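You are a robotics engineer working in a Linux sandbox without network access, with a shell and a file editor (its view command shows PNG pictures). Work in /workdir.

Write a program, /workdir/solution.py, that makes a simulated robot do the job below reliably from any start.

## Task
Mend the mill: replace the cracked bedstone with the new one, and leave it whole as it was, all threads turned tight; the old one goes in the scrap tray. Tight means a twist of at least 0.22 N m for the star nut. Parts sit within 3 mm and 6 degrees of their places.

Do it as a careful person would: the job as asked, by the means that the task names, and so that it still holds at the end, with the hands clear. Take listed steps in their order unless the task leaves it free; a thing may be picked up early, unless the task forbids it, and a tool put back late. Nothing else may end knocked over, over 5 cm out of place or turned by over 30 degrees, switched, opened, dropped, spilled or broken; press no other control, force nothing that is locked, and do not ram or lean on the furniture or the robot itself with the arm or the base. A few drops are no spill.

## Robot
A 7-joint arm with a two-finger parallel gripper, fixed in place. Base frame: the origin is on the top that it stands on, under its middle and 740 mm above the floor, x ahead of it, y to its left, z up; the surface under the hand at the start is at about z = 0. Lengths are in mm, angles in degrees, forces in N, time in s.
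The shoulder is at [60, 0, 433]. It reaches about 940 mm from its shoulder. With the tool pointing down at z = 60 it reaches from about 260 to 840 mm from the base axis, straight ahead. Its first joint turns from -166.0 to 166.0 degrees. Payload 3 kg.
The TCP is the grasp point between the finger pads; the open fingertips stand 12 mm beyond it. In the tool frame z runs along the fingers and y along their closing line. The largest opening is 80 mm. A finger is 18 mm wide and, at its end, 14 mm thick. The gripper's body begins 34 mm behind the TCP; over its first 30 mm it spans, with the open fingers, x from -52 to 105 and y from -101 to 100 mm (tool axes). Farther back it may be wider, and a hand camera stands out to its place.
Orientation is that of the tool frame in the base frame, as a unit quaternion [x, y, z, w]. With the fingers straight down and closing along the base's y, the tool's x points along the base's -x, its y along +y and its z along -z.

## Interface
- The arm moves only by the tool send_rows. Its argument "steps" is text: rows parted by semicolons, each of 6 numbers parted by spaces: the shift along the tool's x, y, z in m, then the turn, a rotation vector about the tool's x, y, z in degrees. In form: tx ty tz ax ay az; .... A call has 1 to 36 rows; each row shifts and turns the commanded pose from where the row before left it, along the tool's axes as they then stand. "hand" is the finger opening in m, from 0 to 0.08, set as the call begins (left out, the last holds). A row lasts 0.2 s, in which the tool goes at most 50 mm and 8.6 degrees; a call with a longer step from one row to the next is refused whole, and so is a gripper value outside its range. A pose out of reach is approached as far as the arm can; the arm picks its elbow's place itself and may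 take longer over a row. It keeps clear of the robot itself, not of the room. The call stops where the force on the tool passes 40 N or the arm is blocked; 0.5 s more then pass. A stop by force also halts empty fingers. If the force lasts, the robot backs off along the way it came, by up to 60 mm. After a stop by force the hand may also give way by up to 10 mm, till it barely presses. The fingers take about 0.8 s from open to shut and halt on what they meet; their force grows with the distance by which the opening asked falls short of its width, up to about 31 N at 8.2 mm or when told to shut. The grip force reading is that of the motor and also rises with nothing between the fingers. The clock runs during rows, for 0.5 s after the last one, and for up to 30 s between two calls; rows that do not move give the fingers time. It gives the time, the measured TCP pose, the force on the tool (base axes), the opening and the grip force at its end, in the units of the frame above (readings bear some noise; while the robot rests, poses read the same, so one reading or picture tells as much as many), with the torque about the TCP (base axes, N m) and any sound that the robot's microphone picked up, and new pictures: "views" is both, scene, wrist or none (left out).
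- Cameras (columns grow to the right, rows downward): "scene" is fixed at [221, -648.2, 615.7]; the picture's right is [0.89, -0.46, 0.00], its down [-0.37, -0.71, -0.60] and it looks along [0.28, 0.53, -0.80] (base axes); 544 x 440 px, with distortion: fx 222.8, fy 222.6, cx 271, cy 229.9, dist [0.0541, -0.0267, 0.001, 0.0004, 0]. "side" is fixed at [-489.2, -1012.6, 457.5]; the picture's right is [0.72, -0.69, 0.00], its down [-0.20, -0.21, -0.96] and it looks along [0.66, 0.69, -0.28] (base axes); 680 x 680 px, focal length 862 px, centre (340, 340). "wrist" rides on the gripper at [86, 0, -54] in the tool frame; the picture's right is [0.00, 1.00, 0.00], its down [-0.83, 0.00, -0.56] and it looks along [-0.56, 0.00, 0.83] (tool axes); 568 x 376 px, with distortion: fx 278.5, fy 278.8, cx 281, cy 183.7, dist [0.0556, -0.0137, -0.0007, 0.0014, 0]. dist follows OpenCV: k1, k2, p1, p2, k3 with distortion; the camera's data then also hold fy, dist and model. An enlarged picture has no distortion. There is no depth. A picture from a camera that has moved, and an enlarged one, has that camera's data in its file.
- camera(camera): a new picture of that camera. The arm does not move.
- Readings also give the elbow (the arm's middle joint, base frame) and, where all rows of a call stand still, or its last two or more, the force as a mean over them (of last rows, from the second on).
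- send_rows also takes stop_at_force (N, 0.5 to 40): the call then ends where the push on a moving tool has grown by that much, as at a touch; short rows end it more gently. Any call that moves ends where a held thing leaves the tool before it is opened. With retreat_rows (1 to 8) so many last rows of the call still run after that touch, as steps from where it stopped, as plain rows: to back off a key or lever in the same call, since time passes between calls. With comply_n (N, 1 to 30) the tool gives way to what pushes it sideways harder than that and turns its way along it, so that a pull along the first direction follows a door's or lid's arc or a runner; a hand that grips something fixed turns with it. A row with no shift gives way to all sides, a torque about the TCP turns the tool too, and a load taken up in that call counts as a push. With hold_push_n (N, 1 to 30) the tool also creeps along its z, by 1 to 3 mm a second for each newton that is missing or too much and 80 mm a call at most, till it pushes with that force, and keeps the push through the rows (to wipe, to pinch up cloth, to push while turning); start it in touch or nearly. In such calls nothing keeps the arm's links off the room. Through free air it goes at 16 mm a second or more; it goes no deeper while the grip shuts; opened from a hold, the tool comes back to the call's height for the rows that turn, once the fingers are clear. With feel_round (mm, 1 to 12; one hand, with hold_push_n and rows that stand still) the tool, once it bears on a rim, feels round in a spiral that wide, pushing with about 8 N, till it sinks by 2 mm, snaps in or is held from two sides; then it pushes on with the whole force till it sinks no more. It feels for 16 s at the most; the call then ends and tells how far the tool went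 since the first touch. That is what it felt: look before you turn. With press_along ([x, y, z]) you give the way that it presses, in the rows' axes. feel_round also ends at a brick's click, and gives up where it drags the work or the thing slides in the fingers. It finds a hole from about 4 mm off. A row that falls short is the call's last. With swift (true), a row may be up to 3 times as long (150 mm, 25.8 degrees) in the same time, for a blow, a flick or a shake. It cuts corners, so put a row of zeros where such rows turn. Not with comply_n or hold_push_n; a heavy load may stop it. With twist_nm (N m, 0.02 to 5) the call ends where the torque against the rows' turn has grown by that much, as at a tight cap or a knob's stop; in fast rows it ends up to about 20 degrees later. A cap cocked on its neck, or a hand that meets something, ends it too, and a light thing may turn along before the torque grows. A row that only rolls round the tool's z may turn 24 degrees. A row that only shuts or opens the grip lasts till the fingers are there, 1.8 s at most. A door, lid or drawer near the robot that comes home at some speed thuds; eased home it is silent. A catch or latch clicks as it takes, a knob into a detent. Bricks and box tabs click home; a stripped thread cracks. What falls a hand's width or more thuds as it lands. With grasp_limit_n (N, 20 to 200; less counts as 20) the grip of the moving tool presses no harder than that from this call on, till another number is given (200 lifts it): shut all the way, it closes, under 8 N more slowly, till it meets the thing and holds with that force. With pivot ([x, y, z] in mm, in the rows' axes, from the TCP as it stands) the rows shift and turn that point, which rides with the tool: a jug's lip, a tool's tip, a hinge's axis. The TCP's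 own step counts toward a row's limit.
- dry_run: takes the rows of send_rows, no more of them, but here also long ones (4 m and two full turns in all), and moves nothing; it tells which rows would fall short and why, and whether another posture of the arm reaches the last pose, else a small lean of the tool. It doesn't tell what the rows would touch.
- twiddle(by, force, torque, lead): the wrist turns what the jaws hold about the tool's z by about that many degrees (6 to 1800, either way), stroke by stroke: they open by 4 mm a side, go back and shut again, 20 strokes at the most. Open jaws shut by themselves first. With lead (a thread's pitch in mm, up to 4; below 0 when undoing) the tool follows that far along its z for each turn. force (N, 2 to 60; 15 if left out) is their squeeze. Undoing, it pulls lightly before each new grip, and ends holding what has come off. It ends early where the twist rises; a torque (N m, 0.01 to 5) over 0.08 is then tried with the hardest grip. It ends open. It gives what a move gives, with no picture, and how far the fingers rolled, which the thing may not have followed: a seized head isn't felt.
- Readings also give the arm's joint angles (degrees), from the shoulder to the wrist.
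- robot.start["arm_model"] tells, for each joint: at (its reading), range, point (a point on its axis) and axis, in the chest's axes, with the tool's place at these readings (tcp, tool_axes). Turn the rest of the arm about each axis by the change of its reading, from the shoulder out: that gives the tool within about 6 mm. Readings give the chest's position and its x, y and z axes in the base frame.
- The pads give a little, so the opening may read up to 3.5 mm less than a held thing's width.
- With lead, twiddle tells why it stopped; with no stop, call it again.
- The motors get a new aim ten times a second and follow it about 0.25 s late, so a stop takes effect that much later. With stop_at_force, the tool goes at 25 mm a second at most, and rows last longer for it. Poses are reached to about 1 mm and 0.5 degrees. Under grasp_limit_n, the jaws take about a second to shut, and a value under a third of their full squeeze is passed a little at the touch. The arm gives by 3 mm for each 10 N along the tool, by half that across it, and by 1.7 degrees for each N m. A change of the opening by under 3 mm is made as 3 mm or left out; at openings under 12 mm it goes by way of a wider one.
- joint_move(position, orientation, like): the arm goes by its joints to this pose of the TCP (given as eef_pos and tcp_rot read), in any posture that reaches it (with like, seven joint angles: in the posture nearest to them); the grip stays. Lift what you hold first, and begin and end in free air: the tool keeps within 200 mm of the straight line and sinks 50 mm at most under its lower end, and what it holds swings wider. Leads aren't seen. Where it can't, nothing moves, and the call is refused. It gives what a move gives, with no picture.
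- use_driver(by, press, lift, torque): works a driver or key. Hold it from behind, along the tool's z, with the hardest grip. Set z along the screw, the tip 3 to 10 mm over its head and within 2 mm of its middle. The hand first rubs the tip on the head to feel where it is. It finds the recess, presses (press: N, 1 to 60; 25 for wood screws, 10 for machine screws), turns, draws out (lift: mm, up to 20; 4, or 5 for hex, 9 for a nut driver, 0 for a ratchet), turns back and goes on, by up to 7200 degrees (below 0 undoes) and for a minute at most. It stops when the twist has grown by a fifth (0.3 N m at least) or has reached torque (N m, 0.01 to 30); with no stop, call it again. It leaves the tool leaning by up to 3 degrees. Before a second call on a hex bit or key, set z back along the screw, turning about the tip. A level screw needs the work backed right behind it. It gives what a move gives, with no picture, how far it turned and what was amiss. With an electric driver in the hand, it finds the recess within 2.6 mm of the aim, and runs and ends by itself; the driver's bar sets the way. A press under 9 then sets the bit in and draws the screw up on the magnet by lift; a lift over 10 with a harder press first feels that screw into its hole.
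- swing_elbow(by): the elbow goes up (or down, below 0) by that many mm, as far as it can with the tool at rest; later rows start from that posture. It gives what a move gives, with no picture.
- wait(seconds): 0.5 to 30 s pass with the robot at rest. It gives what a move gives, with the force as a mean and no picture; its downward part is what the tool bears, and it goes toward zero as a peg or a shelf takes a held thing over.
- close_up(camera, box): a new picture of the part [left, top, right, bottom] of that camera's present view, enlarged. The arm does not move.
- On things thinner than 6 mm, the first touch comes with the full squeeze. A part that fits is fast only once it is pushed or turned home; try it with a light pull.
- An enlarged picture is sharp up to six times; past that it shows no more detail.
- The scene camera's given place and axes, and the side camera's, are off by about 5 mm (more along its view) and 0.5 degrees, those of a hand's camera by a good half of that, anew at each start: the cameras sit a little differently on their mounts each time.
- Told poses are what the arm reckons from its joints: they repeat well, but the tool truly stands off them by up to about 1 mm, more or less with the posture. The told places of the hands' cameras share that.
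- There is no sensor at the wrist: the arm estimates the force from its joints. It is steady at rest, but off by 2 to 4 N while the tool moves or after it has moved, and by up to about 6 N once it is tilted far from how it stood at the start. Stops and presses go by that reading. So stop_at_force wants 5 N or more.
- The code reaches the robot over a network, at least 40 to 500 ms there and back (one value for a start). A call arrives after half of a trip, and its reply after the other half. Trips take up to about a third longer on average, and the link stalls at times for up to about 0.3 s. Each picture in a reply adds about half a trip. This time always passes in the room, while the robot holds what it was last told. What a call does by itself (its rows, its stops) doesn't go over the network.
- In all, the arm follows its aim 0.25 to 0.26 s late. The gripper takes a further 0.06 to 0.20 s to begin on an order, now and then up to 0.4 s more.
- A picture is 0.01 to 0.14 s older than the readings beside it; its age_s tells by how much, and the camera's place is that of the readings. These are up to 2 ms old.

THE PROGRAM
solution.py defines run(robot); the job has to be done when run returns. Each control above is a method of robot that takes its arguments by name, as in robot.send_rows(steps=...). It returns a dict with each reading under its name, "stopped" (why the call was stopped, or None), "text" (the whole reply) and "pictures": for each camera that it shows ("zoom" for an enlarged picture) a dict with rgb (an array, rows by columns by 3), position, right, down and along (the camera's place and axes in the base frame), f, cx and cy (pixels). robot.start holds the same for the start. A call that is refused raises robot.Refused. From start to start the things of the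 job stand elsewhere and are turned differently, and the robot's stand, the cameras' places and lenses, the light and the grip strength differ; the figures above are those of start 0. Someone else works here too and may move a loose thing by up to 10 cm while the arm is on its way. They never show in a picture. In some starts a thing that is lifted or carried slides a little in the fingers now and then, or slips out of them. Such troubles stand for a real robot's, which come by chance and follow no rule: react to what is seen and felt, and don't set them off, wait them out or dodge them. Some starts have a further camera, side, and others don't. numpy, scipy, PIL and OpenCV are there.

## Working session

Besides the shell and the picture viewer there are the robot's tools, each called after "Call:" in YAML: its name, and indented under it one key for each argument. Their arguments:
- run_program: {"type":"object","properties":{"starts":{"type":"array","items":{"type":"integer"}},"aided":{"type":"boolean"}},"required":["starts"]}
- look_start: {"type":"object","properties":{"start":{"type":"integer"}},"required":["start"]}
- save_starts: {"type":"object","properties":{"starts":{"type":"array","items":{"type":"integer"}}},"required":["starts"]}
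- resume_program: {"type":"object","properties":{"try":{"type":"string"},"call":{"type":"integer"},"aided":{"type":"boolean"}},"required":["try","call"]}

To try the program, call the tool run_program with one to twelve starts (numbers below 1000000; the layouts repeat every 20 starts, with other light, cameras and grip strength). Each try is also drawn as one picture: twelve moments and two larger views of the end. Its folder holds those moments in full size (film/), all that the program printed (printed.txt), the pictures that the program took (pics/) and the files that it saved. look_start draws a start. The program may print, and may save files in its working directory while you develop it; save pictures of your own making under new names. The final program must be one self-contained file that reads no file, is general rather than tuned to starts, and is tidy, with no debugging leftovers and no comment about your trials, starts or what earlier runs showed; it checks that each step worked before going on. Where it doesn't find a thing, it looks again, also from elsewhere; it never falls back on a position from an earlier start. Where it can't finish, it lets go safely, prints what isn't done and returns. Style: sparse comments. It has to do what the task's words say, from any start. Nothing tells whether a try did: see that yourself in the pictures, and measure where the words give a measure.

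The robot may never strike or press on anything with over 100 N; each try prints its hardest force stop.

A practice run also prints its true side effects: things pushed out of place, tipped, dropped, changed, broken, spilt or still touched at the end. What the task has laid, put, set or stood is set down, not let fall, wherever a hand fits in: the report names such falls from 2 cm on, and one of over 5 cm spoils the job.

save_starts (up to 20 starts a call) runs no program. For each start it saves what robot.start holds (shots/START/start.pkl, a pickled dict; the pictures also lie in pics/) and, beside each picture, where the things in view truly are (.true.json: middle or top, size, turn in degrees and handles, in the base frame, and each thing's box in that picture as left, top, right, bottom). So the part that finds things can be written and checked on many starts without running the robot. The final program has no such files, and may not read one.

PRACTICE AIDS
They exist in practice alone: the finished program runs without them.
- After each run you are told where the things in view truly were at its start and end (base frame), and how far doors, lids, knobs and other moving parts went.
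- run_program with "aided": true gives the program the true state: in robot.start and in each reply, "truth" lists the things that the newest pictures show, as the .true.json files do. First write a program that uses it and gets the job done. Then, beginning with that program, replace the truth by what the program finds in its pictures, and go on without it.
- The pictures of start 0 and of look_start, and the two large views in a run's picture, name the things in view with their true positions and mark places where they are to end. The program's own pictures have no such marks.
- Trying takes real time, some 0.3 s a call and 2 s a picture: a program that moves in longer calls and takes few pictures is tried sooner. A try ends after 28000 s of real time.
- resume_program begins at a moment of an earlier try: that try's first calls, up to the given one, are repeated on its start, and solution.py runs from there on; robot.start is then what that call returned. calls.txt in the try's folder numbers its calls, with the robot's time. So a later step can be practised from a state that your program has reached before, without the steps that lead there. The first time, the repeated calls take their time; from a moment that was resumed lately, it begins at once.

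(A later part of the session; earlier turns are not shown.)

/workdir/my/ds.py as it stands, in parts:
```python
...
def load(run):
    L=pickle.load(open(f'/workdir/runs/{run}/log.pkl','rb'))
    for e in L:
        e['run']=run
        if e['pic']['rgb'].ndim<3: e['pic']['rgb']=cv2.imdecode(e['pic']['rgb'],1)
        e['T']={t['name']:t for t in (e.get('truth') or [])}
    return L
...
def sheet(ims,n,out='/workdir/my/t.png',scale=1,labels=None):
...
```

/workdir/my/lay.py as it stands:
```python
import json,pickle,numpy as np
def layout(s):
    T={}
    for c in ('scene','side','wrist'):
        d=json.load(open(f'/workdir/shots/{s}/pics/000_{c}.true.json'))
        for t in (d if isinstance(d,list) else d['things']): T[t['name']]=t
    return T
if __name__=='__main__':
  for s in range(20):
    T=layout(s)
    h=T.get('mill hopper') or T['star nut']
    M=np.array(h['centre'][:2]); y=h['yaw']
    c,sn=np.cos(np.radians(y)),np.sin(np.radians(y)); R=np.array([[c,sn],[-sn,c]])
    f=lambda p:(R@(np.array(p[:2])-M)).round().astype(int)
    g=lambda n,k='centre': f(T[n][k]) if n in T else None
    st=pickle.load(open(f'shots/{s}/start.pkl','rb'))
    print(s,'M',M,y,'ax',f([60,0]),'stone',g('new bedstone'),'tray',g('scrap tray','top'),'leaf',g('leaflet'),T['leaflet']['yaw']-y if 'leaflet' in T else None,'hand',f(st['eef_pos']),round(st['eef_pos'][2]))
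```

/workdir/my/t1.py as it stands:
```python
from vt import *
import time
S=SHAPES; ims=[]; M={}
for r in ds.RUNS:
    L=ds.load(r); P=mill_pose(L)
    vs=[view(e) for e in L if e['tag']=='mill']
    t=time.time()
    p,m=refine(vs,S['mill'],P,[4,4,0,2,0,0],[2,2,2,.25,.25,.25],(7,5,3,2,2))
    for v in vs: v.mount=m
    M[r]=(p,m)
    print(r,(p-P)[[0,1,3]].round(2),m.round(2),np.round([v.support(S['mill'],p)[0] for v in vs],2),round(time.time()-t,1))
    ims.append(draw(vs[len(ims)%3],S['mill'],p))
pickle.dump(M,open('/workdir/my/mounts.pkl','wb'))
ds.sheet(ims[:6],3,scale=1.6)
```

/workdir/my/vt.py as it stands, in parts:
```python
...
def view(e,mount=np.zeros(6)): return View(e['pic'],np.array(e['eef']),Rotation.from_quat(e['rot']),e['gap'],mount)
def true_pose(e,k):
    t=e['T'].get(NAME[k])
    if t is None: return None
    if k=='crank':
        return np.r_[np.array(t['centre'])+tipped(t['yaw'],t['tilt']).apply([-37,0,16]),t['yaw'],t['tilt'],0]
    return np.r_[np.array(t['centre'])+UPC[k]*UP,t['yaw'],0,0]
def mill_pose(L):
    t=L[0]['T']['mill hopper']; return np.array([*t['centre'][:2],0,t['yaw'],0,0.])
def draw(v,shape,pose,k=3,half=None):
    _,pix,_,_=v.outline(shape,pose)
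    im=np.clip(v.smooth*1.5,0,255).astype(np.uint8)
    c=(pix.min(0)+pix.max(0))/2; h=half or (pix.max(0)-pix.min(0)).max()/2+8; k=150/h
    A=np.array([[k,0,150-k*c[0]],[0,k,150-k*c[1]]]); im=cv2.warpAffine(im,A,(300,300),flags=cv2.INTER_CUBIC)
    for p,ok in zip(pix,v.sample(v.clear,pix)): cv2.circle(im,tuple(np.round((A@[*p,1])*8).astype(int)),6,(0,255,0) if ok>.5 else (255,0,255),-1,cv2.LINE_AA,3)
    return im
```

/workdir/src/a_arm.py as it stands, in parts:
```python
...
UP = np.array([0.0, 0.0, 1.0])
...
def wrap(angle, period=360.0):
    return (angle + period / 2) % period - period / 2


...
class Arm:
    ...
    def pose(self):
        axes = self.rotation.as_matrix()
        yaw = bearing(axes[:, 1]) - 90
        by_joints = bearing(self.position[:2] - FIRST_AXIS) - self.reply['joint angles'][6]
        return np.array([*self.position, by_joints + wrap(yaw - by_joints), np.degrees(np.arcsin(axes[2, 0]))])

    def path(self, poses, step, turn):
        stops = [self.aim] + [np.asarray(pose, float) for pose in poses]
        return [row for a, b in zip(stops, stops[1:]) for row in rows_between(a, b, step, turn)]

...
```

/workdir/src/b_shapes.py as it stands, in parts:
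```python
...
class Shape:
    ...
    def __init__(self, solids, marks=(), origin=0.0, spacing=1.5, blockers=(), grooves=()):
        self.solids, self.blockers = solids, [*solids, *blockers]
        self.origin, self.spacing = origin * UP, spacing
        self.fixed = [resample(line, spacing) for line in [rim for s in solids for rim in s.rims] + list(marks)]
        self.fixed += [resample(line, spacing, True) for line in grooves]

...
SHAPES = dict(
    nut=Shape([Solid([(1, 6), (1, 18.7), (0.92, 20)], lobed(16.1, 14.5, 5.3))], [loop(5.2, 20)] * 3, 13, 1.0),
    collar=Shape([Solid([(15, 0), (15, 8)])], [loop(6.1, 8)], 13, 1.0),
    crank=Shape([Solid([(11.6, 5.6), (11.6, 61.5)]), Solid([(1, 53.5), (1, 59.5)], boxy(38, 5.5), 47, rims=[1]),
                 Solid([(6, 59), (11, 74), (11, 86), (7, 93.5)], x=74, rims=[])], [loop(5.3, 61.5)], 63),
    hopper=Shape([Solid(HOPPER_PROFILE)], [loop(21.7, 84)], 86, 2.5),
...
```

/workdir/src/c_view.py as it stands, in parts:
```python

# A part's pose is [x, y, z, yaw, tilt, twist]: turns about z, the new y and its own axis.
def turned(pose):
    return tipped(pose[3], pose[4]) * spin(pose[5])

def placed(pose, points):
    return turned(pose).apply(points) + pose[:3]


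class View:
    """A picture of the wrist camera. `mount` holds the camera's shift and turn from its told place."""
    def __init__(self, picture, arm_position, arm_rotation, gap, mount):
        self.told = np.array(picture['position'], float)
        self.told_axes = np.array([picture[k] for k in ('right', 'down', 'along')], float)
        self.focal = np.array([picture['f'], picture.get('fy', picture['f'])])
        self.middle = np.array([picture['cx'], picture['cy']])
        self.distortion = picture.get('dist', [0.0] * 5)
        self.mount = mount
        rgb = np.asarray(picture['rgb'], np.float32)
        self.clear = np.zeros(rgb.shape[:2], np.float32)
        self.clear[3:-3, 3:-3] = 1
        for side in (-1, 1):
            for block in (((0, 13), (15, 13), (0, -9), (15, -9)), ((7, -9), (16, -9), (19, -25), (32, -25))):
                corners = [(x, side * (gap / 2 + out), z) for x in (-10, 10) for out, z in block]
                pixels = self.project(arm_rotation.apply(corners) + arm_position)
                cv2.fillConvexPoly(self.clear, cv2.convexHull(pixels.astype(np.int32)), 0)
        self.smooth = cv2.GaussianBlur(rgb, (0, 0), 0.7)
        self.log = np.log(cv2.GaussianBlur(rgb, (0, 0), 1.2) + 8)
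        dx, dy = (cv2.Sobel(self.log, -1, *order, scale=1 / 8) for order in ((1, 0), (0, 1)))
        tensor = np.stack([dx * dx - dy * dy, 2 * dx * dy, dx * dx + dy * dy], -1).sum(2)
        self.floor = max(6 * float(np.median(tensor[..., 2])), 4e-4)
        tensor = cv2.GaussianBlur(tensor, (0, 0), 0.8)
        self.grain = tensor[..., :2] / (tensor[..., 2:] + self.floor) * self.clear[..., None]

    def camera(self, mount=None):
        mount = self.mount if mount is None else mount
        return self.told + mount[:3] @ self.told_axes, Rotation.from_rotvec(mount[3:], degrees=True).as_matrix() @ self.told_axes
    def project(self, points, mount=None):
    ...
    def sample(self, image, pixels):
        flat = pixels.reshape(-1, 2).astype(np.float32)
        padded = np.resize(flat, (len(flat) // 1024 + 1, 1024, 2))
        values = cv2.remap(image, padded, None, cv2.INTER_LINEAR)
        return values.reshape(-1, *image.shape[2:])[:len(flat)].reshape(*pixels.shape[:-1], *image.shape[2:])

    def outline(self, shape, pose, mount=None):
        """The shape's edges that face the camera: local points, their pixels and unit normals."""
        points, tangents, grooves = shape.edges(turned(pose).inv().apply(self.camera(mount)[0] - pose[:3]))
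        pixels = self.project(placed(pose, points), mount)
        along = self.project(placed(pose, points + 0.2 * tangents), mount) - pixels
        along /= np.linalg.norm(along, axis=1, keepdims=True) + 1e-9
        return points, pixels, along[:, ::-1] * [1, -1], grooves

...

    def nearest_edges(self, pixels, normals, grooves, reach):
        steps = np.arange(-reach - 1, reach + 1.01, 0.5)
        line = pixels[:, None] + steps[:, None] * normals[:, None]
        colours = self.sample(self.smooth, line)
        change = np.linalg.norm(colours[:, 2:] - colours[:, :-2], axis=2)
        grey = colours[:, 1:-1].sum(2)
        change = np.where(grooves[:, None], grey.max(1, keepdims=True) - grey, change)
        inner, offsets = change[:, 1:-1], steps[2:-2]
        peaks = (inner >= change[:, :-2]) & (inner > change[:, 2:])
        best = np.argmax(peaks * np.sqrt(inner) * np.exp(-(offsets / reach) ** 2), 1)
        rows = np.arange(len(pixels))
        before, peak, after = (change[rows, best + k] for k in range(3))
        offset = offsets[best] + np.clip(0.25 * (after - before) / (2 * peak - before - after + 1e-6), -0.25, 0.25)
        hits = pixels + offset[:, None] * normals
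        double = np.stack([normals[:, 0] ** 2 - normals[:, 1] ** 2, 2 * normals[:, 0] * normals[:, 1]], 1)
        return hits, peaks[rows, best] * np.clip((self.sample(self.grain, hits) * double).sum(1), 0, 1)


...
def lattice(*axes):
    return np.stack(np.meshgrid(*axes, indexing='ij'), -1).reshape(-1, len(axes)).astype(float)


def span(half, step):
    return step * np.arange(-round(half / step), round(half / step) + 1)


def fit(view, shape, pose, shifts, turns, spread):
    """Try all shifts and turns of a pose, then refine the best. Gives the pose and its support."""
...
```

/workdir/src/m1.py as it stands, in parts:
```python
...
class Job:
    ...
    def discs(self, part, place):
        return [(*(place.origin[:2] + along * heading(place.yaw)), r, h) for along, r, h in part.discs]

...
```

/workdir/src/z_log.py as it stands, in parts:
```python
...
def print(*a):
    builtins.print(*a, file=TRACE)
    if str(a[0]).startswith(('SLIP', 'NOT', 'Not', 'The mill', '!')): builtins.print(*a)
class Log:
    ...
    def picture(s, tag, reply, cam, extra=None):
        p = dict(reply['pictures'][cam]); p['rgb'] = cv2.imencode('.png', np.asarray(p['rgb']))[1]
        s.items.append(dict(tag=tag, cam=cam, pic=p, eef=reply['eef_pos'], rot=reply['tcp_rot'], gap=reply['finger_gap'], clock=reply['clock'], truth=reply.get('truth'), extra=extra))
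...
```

```bash
cd /workdir && python -c "
import sys; sys.path.insert(0,'my'); import ds
L=ds.load('015_start8')
for i,e in enumerate(L): print(i,e['tag'],e['cam'],[round(v) for v in e['eef']],end=' | ')
ds.sheet([e['pic']['rgb'] for e in L[:12]],4,scale=0.8,labels=[e['tag'] for e in L[:12]])
"; ls runs/015_start8 shots/0 shots/0/pics
```

```text
0 start scene [476, 94, 424] | 1 start wrist [476, 94, 424] | 2 start side [476, 94, 424] | 3 survey wrist [500, 158, 420] | 4 survey wrist [700, 98, 420] | 5 survey wrist [650, -62, 420] | 6 survey wrist [450, -62, 420] | 7 mill wrist [499, 158, 250] | 8 mill wrist [500, 158, 250] | 9 mill wrist [500, 158, 250] | 10 off wrist [500, 158, 182] | 11 lifted star nut wrist [499, 158, 205] | 12 over table star nut wrist [491, -32, 83] | 13 left star nut wrist [490, -32, 123] | 14 on mill brass collar wrist [500, 158, 225] | 15 gripped brass collar wrist [499, 158, 158] | 16 lifted brass collar wrist [499, 158, 200] | 17 over table brass collar wrist [579, -31, 82] | 18 left brass collar wrist [579, -31, 121] | 19 on mill mill crank wrist [500, 158, 224] | 20 gripped mill crank wrist [500, 158, 147] | 21 lifted mill crank wrist [499, 158, 250] | 22 over table mill crank wrist [400, 22, 122] | 23 left mill crank wrist [400, 22, 164] | 24 on mill mill hopper wrist [500, 158, 226] | 25 gripped mill hopper wrist [499, 158, 137] | 26 lifted mill hopper wrist [499, 158, 275] | 27 over table mill hopper wrist [491, -122, 157] | 28 left mill hopper wrist [491, -122, 196] | 29 on mill runner stone wrist [499, 157, 226] | 30 gripped runner stone wrist [500, 158, 92] | 31 lifted runner stone wrist [499, 158, 208] | 32 over table runner stone wrist [612, -121, 90] | 33 left runner stone wrist [612, -121, 130] | 34 on mill cracked bedstone wrist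 [499, 158, 224] | 35 gripped cracked bedstone wrist [500, 158, 73] | 36 lifted cracked bedstone wrist [499, 158, 207] | 37 over table cracked bedstone wrist [710, 190, 99] | 38 left cracked bedstone wrist [710, 190, 140] | 39 locate new bedstone wrist [736, 42, 131] | 40 gripped new bedstone wrist [737, 42, 29] | 41 slipped new bedstone wrist [736, 42, 130] | 42 locate new bedstone wrist [736, 42, 130] | 43 locate new bedstone wrist [667, 19, 130] | 44 gripped new bedstone wrist [668, 19, 20] | 45 lifted new bedstone wrist [667, 19, 80] | 46 over mill new bedstone wrist [499, 158, 212] | 47 over tip new bedstone wrist [500, 158, 193] | 48 down new bedstone wrist [500, 159, 74] | 49 seated new bedstone wrist [499, 158, 225] | 50 locate runner stone wrist [611, -121, 131] | 51 gripped runner stone wrist [614, -121, 20] | 52 lifted runner stone wrist [614, -121, 81] | 53 over mill runner stone wrist [500, 158, 213] | 54 over tip runner stone wrist [499, 158, 194] | 55 down runner stone wrist [500, 158, 93] | 56 seated runner stone wrist [499, 158, 225] | 57 locate mill hopper wrist [492, -122, 196] | 58 gripped mill hopper wrist [494, -122, 86] | 59 lifted mill hopper wrist [493, -122, 146] | 60 over mill mill hopper wrist [500, 158, 280] | 61 over tip mill hopper wrist [501, 158, 260] | 62 down mill hopper wrist [501, 158, 136] | 63 seated mill hopper wrist [501, 158, 225] | 64 locate mill crank wrist [400, 22, 164] | 65 gripped mill crank wrist [401, 22, 54] | 66 lifted mill crank wrist [401, 22, 114] | 67 over mill mill crank wrist [498, 158, 256] | 68 over tip mill crank wrist [498, 159, 237] | 69 down mill crank wrist [498, 158, 148] | 70 seated mill crank wrist [498, 158, 225] | 71 locate brass collar wrist [580, -32, 124] | 72 gripped brass collar wrist [582, -31, 14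] | 73 lifted brass collar wrist [582, -32, 74] | 74 over mill brass collar wrist [499, 158, 206] | 75 over tip brass collar wrist [499, 158, 187] | 76 down brass collar wrist [500, 158, 161] | 77 seated brass collar wrist [499, 158, 225] | 78 locate star nut wrist [491, -32, 124] | 79 gripped star nut wrist [493, -33, 13] | 80 lifted star nut wrist [492, -32, 73] | 81 over mill star nut wrist [499, 157, 206] | 82 over tip star nut wrist [499, 158, 187] | 83 down star nut wrist [501, 158, 176] | 84 screwing wrist [500, 158, 176] | 85 screwing wrist [500, 158, 169] | 86 done wrist [500, 158, 260] | runs/015_start8:
calls.txt
film
film.png
log.pkl
pics
printed.txt
solution.py
trace.txt

shots/0:
pics
start.pkl

shots/0/pics:
000_scene.json
000_scene.png
000_scene.true.json
000_side.json
000_side.png
000_side.true.json
000_wrist.json
000_wrist.png
000_wrist.true.json
```

View /workdir/my/t.png

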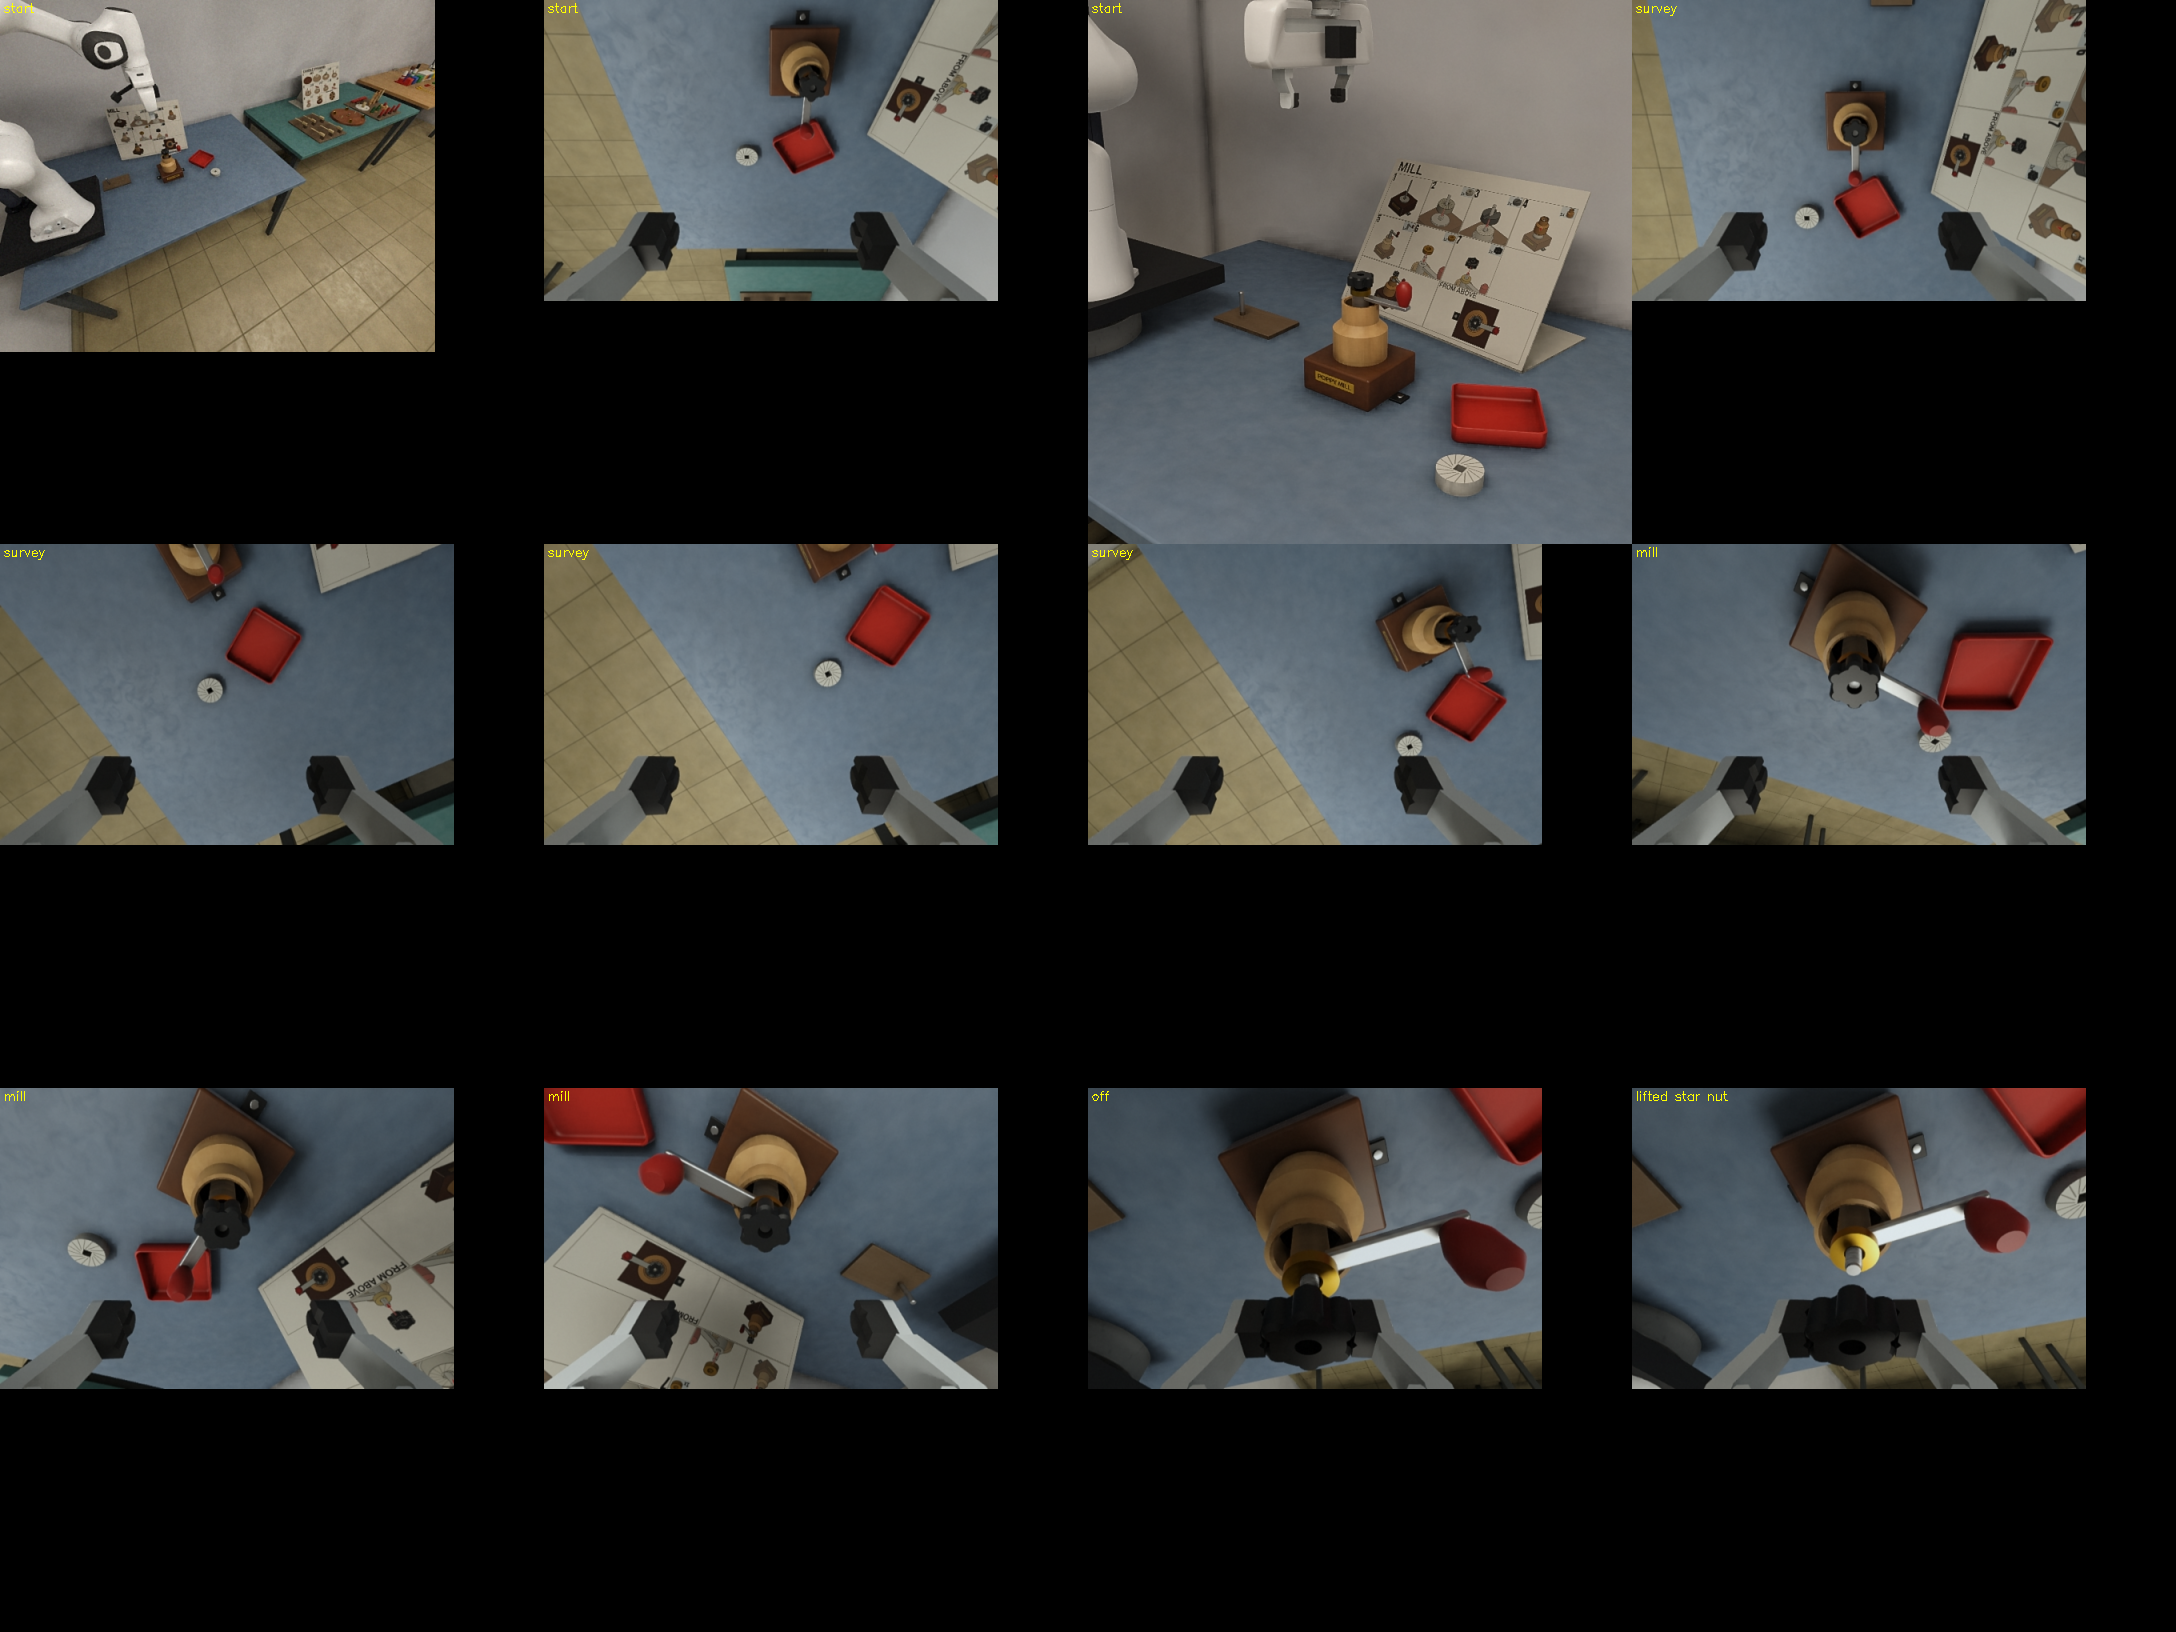

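```bash
cd /workdir && python -c "
import pickle,numpy as np
from scipy.spatial.transform import Rotation as R
np.set_printoptions(precision=2,suppress=True,linewidth=200)
for s in range(20):
    S=pickle.load(open(f'shots/{s}/start.pkl','rb')); p=S['pictures']['wrist']; r=R.from_quat(S['tcp_rot'])
    sc=S['pictures']['scene']
    print(s,r.inv().apply(np.array(p['position'])-S['eef_pos']),r.inv().apply(p['along']),round(p['f']),np.shape(p['rgb'])[:2],np.array(S['eef_pos']),np.array(S['tcp_rot']),'scene',np.array(sc['position']).round(),round(sc['f']),list(S['pictures']))
"; python my/lay.py | head -30
```

```text
0 [ 87.7   0.4 -55.8] [-0.56  0.    0.83] 278 (376, 568) [ 316.2 -426.2  405.9] [0. 1. 0. 0.] scene [ 221. -648.  616.] 223 ['scene', 'wrist', 'side']
1 [ 86.51  -1.04 -55.12] [-0.56  0.    0.83] 278 (376, 568) [527.1 172.5 365.2] [-0.  1. -0. -0.] scene [ 400. -647.  777.] 280 ['scene', 'wrist', 'side']
2 [ 85.6   1.3 -55.6] [-0.56  0.    0.83] 278 (376, 568) [ 325.7 -253.7  458.3] [0. 1. 0. 0.] scene [ 401. -497.  618.] 228 ['scene', 'wrist', 'side']
3 [ 85.3   0.8 -55.6] [-0.56 -0.    0.83] 278 (376, 568) [178.7 517.8 410. ] [0. 1. 0. 0.] scene [221. 498. 775.] 237 ['scene', 'wrist', 'side']
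4 [ 86.89   1.3  -55.47] [-0.56  0.    0.83] 278 (376, 568) [ 385.1 -336.5  359.4] [0. 1. 0. 0.] scene [  52. -648.  617.] 269 ['scene', 'wrist', 'side']
5 [ 87.5  -0.5 -55.8] [-0.56 -0.    0.83] 278 (376, 568) [ 114.2 -492.4  396.8] [0. 1. 0. 0.] scene [ 221. -648.  775.] 236 ['scene', 'wrist', 'side']
6 [ 85.3   0.7 -55.3] [-0.56 -0.    0.83] 278 (376, 568) [374.7 408.1 357. ] [0. 1. 0. 0.] scene [ 222. -647.  777.] 283 ['scene', 'wrist', 'side']
7 [ 86.4   -1.13 -55.4 ] [-0.56  0.    0.83] 278 (376, 568) [449.5  58.  400.2] [-0.  1.  0.  0.] scene [ 400. -647.  617.] 260 ['scene', 'wrist', 'side']
8 [ 87.3   0.7 -55.5] [-0.56 -0.    0.83] 278 (376, 568) [476.   93.8 424. ] [0. 1. 0. 0.] scene [ 401. -648.  776.] 227 ['scene', 'wrist', 'side']
9 [ 85.3  -1.1 -55.4] [-0.56 -0.    0.83] 278 (376, 568) [411.6 257.3 445.4] [0. 1. 0. 0.] scene [ 400. -644.  776.] 227 ['scene', 'wrist', 'side']
10 [ 85.7  -1.3 -55.4] [-0.56 -0.    0.83] 278 (376, 568) [416.8 146.9 449.8] [0. 1. 0. 0.] scene [ 400. -647.  777.] 281 ['scene', 'wrist', 'side']
11 [ 87.7   -0.72 -55.7 ] [-0.56 -0.    0.83] 278 (376, 568) [404.6  42.9 455.5] [-0.  1.  0.  0.] scene [400. 497. 616.] 231 ['scene', 'wrist', 'side']
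12 [ 87.2   -0.83 -55.3 ] [-0.56  0.    0.83] 278 (376, 568) [438.  209.4 383.3] [-0.  1.  0.  0.] scene [ 221. -497.  776.] 251 ['scene', 'wrist', 'side']
13 [ 87.4  -0.9 -55.7] [-0.56 -0.    0.83] 278 (376, 568) [138.9 460.9 442.6] [0. 1. 0. 0.] scene [399. 499. 775.] 276 ['scene', 'wrist', 'side']
14 [ 85.2   -0.07 -55.3 ] [-0.56  0.    0.83] 278 (376, 568) [411.   52.3 456.6] [0. 1. 0. 0.] scene [  52. -498.  776.] 262 ['scene', 'wrist', 'side']
15 [ 87.01  -0.49 -54.93] [-0.56 -0.    0.83] 278 (376, 568) [529.2  56.5 429.1] [ 0.  1.  0. -0.] scene [ 401. -498.  776.] 233 ['scene', 'wrist', 'side']
16 [ 85.1   -0.27 -55.3 ] [-0.56 -0.    0.83] 278 (376, 568) [ 377.5 -111.2  409.5] [0. 1. 0. 0.] scene [  52. -499.  776.] 247 ['scene', 'wrist', 'side']
17 [ 85.89   1.26 -55.37] [-0.56 -0.    0.83] 278 (376, 568) [ 420.3 -280.1  447.5] [-0.  1. -0.  0.] scene [  51. -647.  617.] 278 ['scene', 'wrist', 'side']
18 [ 86.6   1.1 -55.4] [-0.56  0.    0.83] 278 (376, 568) [ 106.  -391.3  390.9] [0. 1. 0. 0.] scene [ 220. -648.  776.] 227 ['scene', 'wrist', 'side']
19 [ 85.4    0.07 -54.9 ] [-0.56  0.    0.83] 278 (376, 568) [285.2 280.5 433.2] [-0.  1.  0.  0.] scene [ 400. -647.  776.] 241 ['scene', 'wrist', 'side']
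0 M [ 158. -350.] -90.0 ax [-350  -98] stone [ 122 -115] tray [238   7] leaf [ 91 227] -5.0 hand [ 76 158] 406
1 M [500. 158.] 0.0 ax [-440 -158] stone [ 168 -106] tray [310 -20] leaf [-66 280] 8.0 hand [27 14] 365
2 M [550. 108.] 0.0 ax [-490 -108] stone [  97 -100] tray [238 -27] leaf None None hand [-224 -362] 458
3 M [400. 258.] 0.0 ax [-340 -258] stone [100  81] tray [310 -20] leaf None None hand [-221  260] 410
4 M [450.  58.] 0.0 ax [-390  -58] stone [ 150 -142] tray [310 -20] leaf None None hand [ -65 -394] 359
5 M [ 465. -313.] -45.0 ax [-508  -65] stone [ 192 -147] tray [310 -20] leaf None None hand [-121 -375] 397
6 M [550. 158.] 0.0 ax [-490 -158] stone [ 131 -153] tray [310 -20] leaf [ 20 251] 2.0 hand [-175  250] 357
7 M [450.  58.] 0.0 ax [-390  -58] stone [129  57] tray [310 -20] leaf [-92 270] -2.0 hand [0 0] 400
8 M [500. 158.] 0.0 ax [-440 -158] stone [ 236 -117] tray [210  27] leaf None None hand [-24 -64] 424
9 M [450. 108.] 0.0 ax [-390 -108] stone [ 185 -122] tray [218  19] leaf [-87 259] 11.0 hand [-38 149] 445
10 M [500. 158.] 0.0 ax [-440 -158] stone [170 -65] tray [310 -20] leaf None None hand [-83 -11] 450
11 M [350. 208.] 0.0 ax [-290 -208] stone [148  48] tray [310 -20] leaf None None hand [  55 -165] 456
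12 M [500.  58.] 0.0 ax [-440  -58] stone [  63 -161] tray [310 -20] leaf [ 27 281] 0.0 hand [-62 151] 383
13 M [171. 324.] 45.0 ax [-308 -151] stone [ 143 -182] tray [202   1] leaf [117 288] -8.0 hand [ 74 120] 443
14 M [350. 108.] 0.0 ax [-290 -108] stone [241  29] tray [ 235 -126] leaf None None hand [ 61 -56] 457
15 M [450. 158.] 0.0 ax [-390 -158] stone [   0 -143] tray [310 -20] leaf None None hand [  79 -102] 429
16 M [ 501. -277.] -45.0 ax [-508 -116] stone [  33 -146] tray [310 -21] leaf [  4 245] -3.0 hand [-205   30] 410
17 M [430. -65.] -45.0 ax [-308 -216] stone [178  25] tray [310 -21] leaf None None hand [ 145 -159] 448
18 M [ 430. -207.] -45.0 ax [-408 -115] stone [129 -45] tray [310 -20] leaf None None hand [ -99 -359] 391
19 M [450. 158.] 0.0 ax [-390 -158] stone [134 -45] tray [310 -20] leaf None None hand [-165  122] 433
```

```bash
cd /workdir && python - <<'E'
s=open('src/c_view.py').read()
s=s.replace("self.told = np.array(picture['position'], float)","self.told = arm_position + arm_rotation.apply(CAMERA_ON_TOOL)")
s=s.replace("\n\n# A part's pose","\n\nCAMERA_ON_TOOL = [86.2, 0.0, -54.1]\n\n\n# A part's pose",1)
open('src/c_view.py','w').write(s)
E
cd my && python t1.py && python t4.py
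```

```text
013_start12 [0.04 0.51 0.13] [ 0.2  -1.57  1.37  0.36 -0.04 -0.06] [0.78 0.89 0.83] 0.5
015_start0 [-0.64  0.13  0.16] [-2.46 -1.11 -0.14  0.2  -0.01 -0.1 ] [0.8  0.89 0.81] 0.5
015_start3 [-0.01 -0.23  0.15] [ 0.05 -0.36  3.69  0.07  0.05  0.03] [0.8  0.9  0.82] 0.5
015_start5 [ 0.58  0.35 -0.27] [ 0.97  0.92 -3.19  0.16 -0.12 -0.06] [0.8  0.89 0.85] 0.4
015_start8 [-0.41 -0.08 -0.06] [ 1.73 -0.13  0.65  0.29 -0.23 -0.11] [0.8  0.9  0.83] 0.5
015_start11 [0.02 0.12 0.32] [-3.1  -2.18  3.34  0.14  0.21  0.07] [0.77 0.89 0.8 ] 0.5
015_start13 [ 0.11 -0.55 -0.02] [-1.66  1.75  4.82  0.27  0.16  0.07] [0.77 0.88 0.77] 0.6
015_start14 [ 0.55 -0.1  -0.22] [-3.76 -1.49 -3.73  0.44  0.12  0.  ] [0.74 0.86 0.77] 0.5
015_start17 [ 0.09 -0.15  0.07] [-1.   -1.39 -0.58  0.06 -0.05 -0.06] [0.78 0.89 0.8 ] 0.4
nut 13 rms [0.45 0.52 0.3 ] max [0.99 1.   0.46] support 0.73 0.75 t 0.2 rel mill [0.51 0.4 ]
collar 15 rms [0.61 0.39 0.  ] max [1.1  0.69 0.  ] support 0.92 0.93 t 0.0 rel mill [0.6  0.45]
crank 14 rms [0.51 0.54 0.09] max [0.83 0.88 0.18] support 0.69 0.73 t 0.1 rel mill [0.6  0.46]
hopper 14 rms [0.37 0.48 0.  ] max [0.66 1.1  0.  ] support 0.84 0.88 t 0.0 rel mill [0.34 0.49]
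runner 16 rms [0.63 0.48 0.28] max [1.49 0.91 0.54] support 0.77 0.81 t 0.2 rel mill [0.59 0.38]
stone 11 rms [0.44 0.38 0.5 ] max [0.87 0.62 0.94] support 0.82 0.84 t 0.2 rel mill [0.51 0.37]
0
```

```bash
cd /workdir && python - <<'E'
s=open('src/c_view.py').read()
s=s.replace("""        self.grain = tensor[..., :2] / (tensor[..., 2:] + self.floor) * self.clear[..., None]
""","""        self.grain = tensor[..., :2] / (tensor[..., 2:] + self.floor) * self.clear[..., None]
        warmth = self.log[..., 0] - self.log[..., 2]
        self.foreign = np.clip((warmth - np.percentile(warmth[self.clear > 0], 20) - 0.1) / 0.15, 0, 1).astype(np.float32)
""")
s=s.replace("""    def nearest_edges(""","""    def contrast(self, shape, pose, shifts):
        \"\"\"A coarse match, for each shift: how much of the shape's outline parts the table's colour from another.\"\"\"
        points, _, normals, _ = self.outline(shape, pose)
        some = slice(None, None, len(points) // 80 + 1)
        pixels = self.project(placed(pose, points[some]) + shifts[:, None])
        inner, outer = (self.sample(self.foreign, pixels + side * normals[some]) for side in (-4, 4))
        return (np.abs(inner - outer) * self.sample(self.clear, pixels)).mean(1)

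    def nearest_edges(""")
s+='''

def search(view, shape, pose, reach, symmetry, taken=()):
    """The best fit of a shape that rests on the table within reach of a pose, away from the taken discs."""
    step = max(np.linalg.norm(view.told - pose[:3]) / 60, 3)
    shifts = lattice(span(reach, step), span(reach, step), [0])
    places = pose[:3] + shifts
    likely = view.sample(view.clear, view.project(places * [1, 1, 0.5])) > 0
    for x, y, radius, _ in taken:
        likely &= np.hypot(places[:, 0] - x, places[:, 1] - y) > radius
    shifts = shifts[likely]
    if not len(shifts):
        return pose, 0.0
    yaws = np.arange(0, symmetry or 1, 10.0)
    scores = np.array([view.contrast(shape, pose + [0, 0, 0, yaw, 0, 0], shifts) for yaw in yaws])
    fits = []
    for _ in range(4):
        turn, best = np.unravel_index(scores.argmax(), scores.shape)
        scores[:, np.linalg.norm(shifts - shifts[best], axis=1) < 5 * step] = -1
        near = span(1.4 * step, step / 3)
        turns = lattice(span(min(symmetry / 2, 45), 4) if symmetry else [0], [0], [0])
        fits.append(fit(view, shape, pose + [*shifts[best], yaws[turn], 0, 0], lattice(near, near, [0]), turns,
                        [3, 3, 0, 3 * bool(symmetry), 0, 0]))
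    return max(fits, key=lambda found: found[1])
'''
open('src/c_view.py','w').write(s)
E
cat > my/t8.py <<'E'
from vt import *
import time
np.set_printoptions(precision=2,suppress=True,linewidth=200)
ims=[]
for s in range(20):
    S=pickle.load(open(f'../shots/{s}/start.pkl','rb'))
    import json
    T={t['name']:t for c in ('scene','side','wrist') for t in (lambda j: j if isinstance(j,list) else j['things'])(json.load(open(f'../shots/{s}/pics/000_{c}.true.json')))}
    v=View(S['pictures']['wrist'],np.array(S['eef_pos']),Rotation.from_quat(S['tcp_rot']),80,np.zeros(6))
    c=np.array(T['mill hopper']['centre']); pix=v.project(c)
    t=time.time(); g=np.array([S['eef_pos'][0]+150,S['eef_pos'][1],0,0,0,0.])
    p,sup=search(v,SHAPES['mill'],g,450,90)
    print(s,pix.round(),(p[:2]-c[:2]).round(1),round(wrap(p[3]-T['mill hopper']['yaw'],90),1),round(sup,2),round(time.time()-t,1))
    ims.append(np.dstack([v.foreign*255]*3).astype(np.uint8)//2+np.asarray(S['pictures']['wrist']['rgb'])//2)
ds.sheet(ims,5,scale=.6)
E
cd my && python t8.py
```

```text
0 [ 365. -110.] [ 324.3 -361. ] -37.8 0.17 2.2
1 [268.  59.] [271.4  -7.6] -0.8 0.39 2.3
2 [479. 195.] [-0.  -1.7] 0.2 0.82 2.1
3 [129. 210.] [ 1.5 -1.1] 0.5 0.73 1.9
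4 [611. 136.] [256.2 -74.6] -15.4 0.22 1.7
5 [374. 267.] [-3.5 -4.7] -0.2 0.74 1.8
6 [109. 209.] [-2.   3.4] 0.6 0.7 2.4
7 [281.  77.] [-1.7  2.5] 0.1 0.83 2.1
8 [329.  91.] [-1.9 -4. ] -0.7 0.85 2.1
9 [178.  96.] [-4.5 -0.8] -0.1 0.76 2.1
10 [288. 125.] [266.7  -4.8] 7.1 0.32 2.2
11 [412.  19.] [295.8 -13.6] 0.1 0.33 2.1
12 [165. 129.] [286.5  -2.6] 2.0 0.29 2.3
13 [186.  92.] [121.6 150.5] 28.3 0.38 2.1
14 [325.  14.] [ 214.6 -104.9] 9.8 0.32 1.9
15 [369.  -4.] [296.  -23.2] -0.1 0.34 1.9
16 [172. 160.] [ 5.9 -3.6] 0.5 0.8 2.1
17 [439.  74.] [ 193.3 -226.6] 0.2 0.28 2.1
18 [380. 260.] [-0.2  5. ] 0.6 0.81 2.3
19 [208. 175.] [-0.6  5.8] 0.1 0.75 2.0
```

View /workdir/my/t.png

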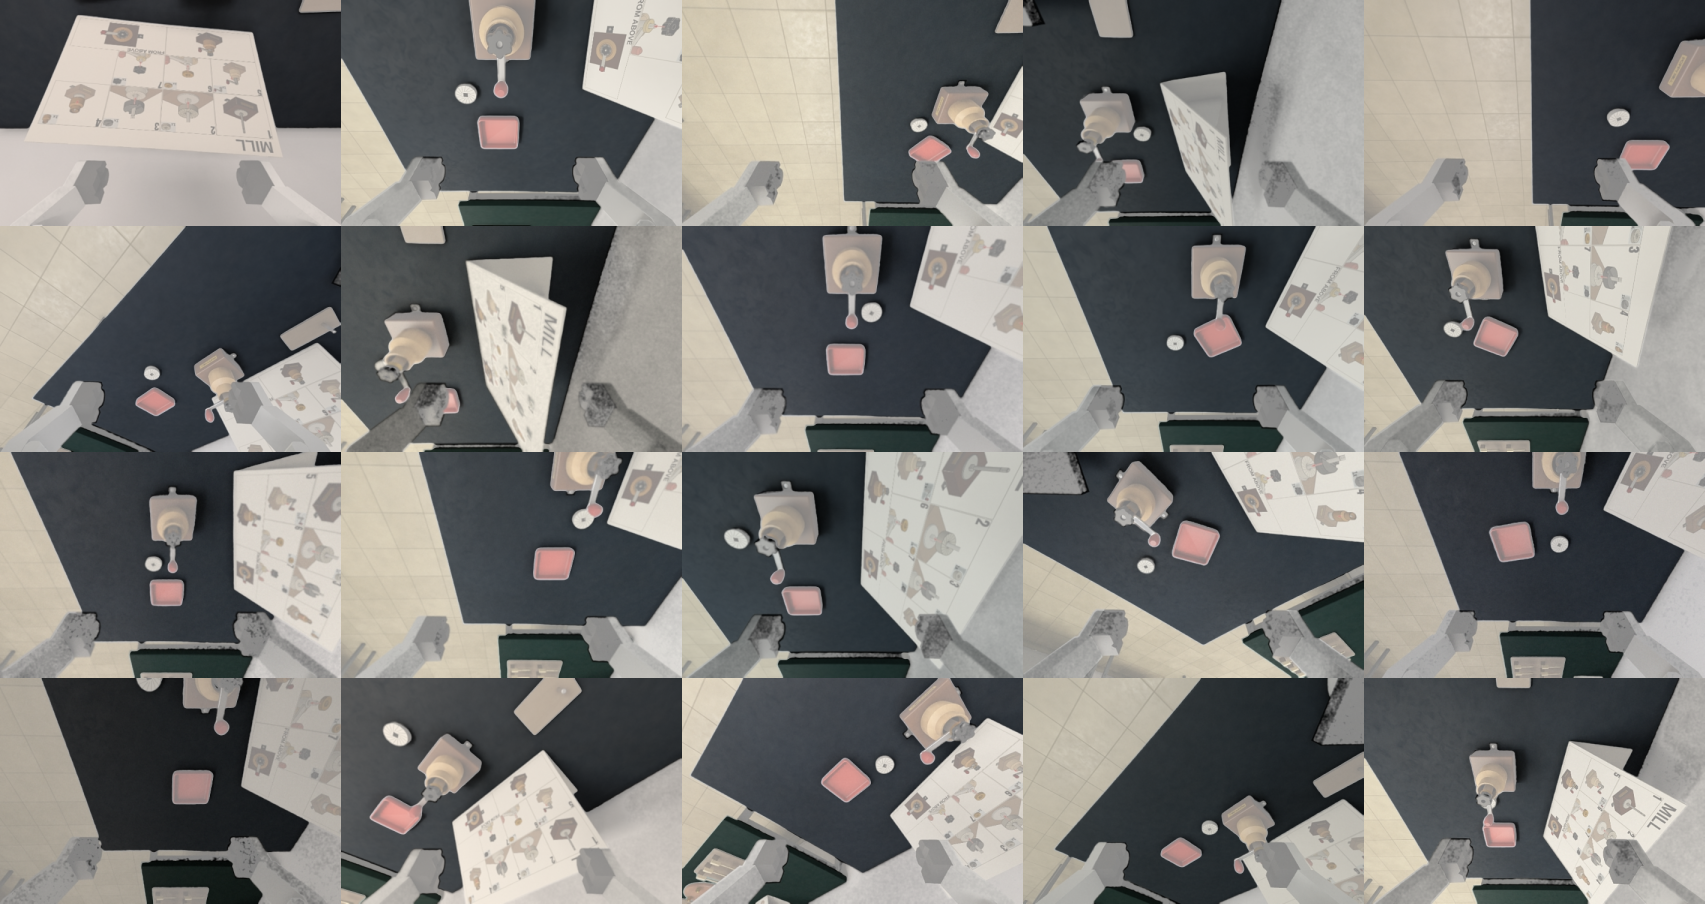

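```bash
cd /workdir && python - <<'E'
s=open('src/c_view.py').read()
old=s[s.index("    def contrast("):s.index("    def nearest_edges(")]
s=s.replace(old,'''    def contrast(self, shape, pose, shifts):
        """A coarse match, for each shift: how much of the shape's outline has the table outside it and not inside."""
        points, pixels, normals, _ = self.outline(shape, pose)
        normals *= np.sign(((pixels - pixels.mean(0)) * normals).sum(1, keepdims=True))
        some = slice(None, None, len(points) // 80 + 1)
        pixels = self.project(placed(pose, points[some]) + shifts[:, None])
        inner, outer = (self.sample(self.foreign, pixels + side * normals[some]) for side in (-4, 4))
        return (inner * (1.3 - outer) * self.sample(self.clear, pixels)).mean(1)

''')
s=s.replace("for _ in range(4):\n        turn","for _ in range(5):\n        turn").replace("< 5 * step] = -1","< shape.size / 2] = -1")
open('src/c_view.py','w').write(s)
s=open('src/b_shapes.py').read()
s=s.replace("        self.origin, self.spacing = origin * UP, spacing\n","        self.origin, self.spacing = origin * UP, spacing\n        self.size = np.ptp(np.concatenate([line for s in solids for line in s.loops])[:, :2], axis=0).max()\n")
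open('src/b_shapes.py','w').write(s)
E
cd my && python t8.py
```

```text
0 [ 365. -110.] [ 325.2 -361.8] -37.8 0.18 2.8
1 [268.  59.] [271.4  -7.6] -0.8 0.39 2.5
2 [479. 195.] [-0.  -1.7] 0.2 0.82 2.4
3 [129. 210.] [ 1.5 -1.1] 0.5 0.73 2.8
4 [611. 136.] [ 361.2 -457.5] 0.1 0.21 2.9
5 [374. 267.] [-3.5 -4.7] -0.2 0.74 2.3
6 [109. 209.] [-2.   3.4] 0.6 0.7 2.9
7 [281.  77.] [-1.7  2.5] 0.1 0.83 2.8
8 [329.  91.] [-1.9 -4. ] -0.7 0.85 2.8
9 [178.  96.] [-4.5 -0.8] -0.1 0.76 2.8
10 [288. 125.] [-1.5 -1.4] 0.3 0.76 2.7
11 [412.  19.] [295.8 -13.6] 0.1 0.33 3.1
12 [165. 129.] [-0.3 -0.1] 0.5 0.74 3.0
13 [186.  92.] [-4.8  1.8] -0.1 0.66 2.9
14 [325.  14.] [ 214.6 -104.9] 9.8 0.32 2.9
15 [369.  -4.] [296.  -23.2] -0.1 0.34 2.5
16 [172. 160.] [ 5.9 -3.6] 0.5 0.8 2.6
17 [439.  74.] [ 1.6 -0.1] 0.1 0.73 2.1
18 [380. 260.] [-0.2  5. ] 0.6 0.81 2.2
19 [208. 175.] [-0.6  5.8] 0.1 0.75 2.1
```

```bash
cd /workdir && cat > my/t9.py <<'E'
from vt import *
import time
np.set_printoptions(precision=2,suppress=True,linewidth=200)
M=pickle.load(open('mounts.pkl','rb')); ims=[];lab=[]
for r in ds.RUNS:
    L=ds.load(r); P=mill_pose(L); out=[]
    T={}
    for e in L:
        if e['tag'] in('start','survey'): T.update(e['T'])
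    for e in L:
        if e['tag']=='left mill crank' and 'mill crank' in e['T']: out.append(f"crank {true_pose(e,'crank')[[2,4]]}")
        if e['tag']!='survey': continue
        v=view(e,M[r][1]); g=placed(P,[150,-50,0])
        for k,n,z in (('tray','scrap tray',0),('stone','new bedstone',20)):
            t=T[n]; c=np.array(t.get('centre') or t['top'])
            p,s=search(v,SHAPES[k],np.r_[g[:2],z,0,0,0],350,90,[(*P[:2],75,0)])
            d=np.linalg.norm(p[:2]-c[:2])
            out.append(f"{k[0]}:{d:.1f}/{wrap(p[3]-t['yaw'],90):.0f}/{s:.2f}" if d<15 else f'{k[0]}:X{s:.2f}')
            if k=='tray' and d<15 and len(ims)<8 and np.random.rand()<.4: ims.append(draw(v,SHAPES[k],p))
    print(r,*out)
ds.sheet(ims,4)
E
cd my && time python t9.py
```

```text
013_start12 t:3.3/0/0.87 s:1.2/-5/0.38 t:2.2/0/0.90 s:1.2/-1/0.46 t:1.6/0/0.92 s:0.7/-1/0.48 t:1.8/-0/0.89 s:0.8/10/0.38 crank [54.33 35.  ]
015_start0 t:1.7/0/0.86 s:1.2/-6/0.38 t:1.3/-0/0.90 s:1.5/-0/0.47 t:1.5/0/0.93 s:1.0/0/0.50 t:1.3/0/0.92 s:0.3/-3/0.42
015_start3 t:3.1/-0/0.87 s:1.0/-5/0.40 t:1.0/0/0.90 s:1.0/-1/0.55 t:1.2/0/0.92 s:1.0/-0/0.50 t:0.9/0/0.89 s:0.3/1/0.27 crank [54.33 35.  ]
015_start5 t:0.2/0/0.88 s:1.5/-5/0.36 t:0.7/-0/0.91 s:0.8/-2/0.45 t:1.4/-0/0.93 s:0.6/-0/0.48 t:3.0/-0/0.92 s:1.6/-3/0.37 crank [54.33 35.  ]
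015_start8 t:1.8/-0/0.81 s:1.3/-5/0.33 t:2.4/0/0.90 s:0.9/-2/0.42 t:1.7/-0/0.93 s:1.1/-1/0.46 t:2.0/-0/0.80 s:1.3/-11/0.39 crank [54.33 35.  ]
015_start11 t:4.1/-1/0.86 s:1.2/-9/0.36 t:2.2/1/0.89 s:0.2/-1/0.46 t:2.4/1/0.92 s:0.9/-1/0.51 t:2.6/0/0.90 s:1.6/-3/0.28 crank [54.33 35.  ]
015_start13 t:1.5/1/0.75 s:1.4/-3/0.37 t:1.3/0/0.93 s:1.4/-2/0.45 t:2.4/0/0.92 s:1.4/-1/0.48 t:1.6/-0/0.89 s:1.5/-3/0.39 crank [54.33 35.  ]
015_start14 t:1.6/-0/0.86 s:2.0/-6/0.36 t:1.6/-0/0.88 s:1.8/-1/0.47 t:1.5/0/0.90 s:2.2/-0/0.50 t:1.4/0/0.87 s:2.3/-2/0.41 crank [54.33 35.  ]
015_start17 t:2.3/-0/0.88 s:1.8/-4/0.36 t:2.8/-0/0.91 s:1.5/-0/0.50 t:0.7/0/0.93 s:1.0/0/0.54 t:1.0/-0/0.90 s:1.8/-0/0.44 crank [54.33 35.  ]
real	1m21.011s
user	1m21.391s
sys	0m2.802s
```

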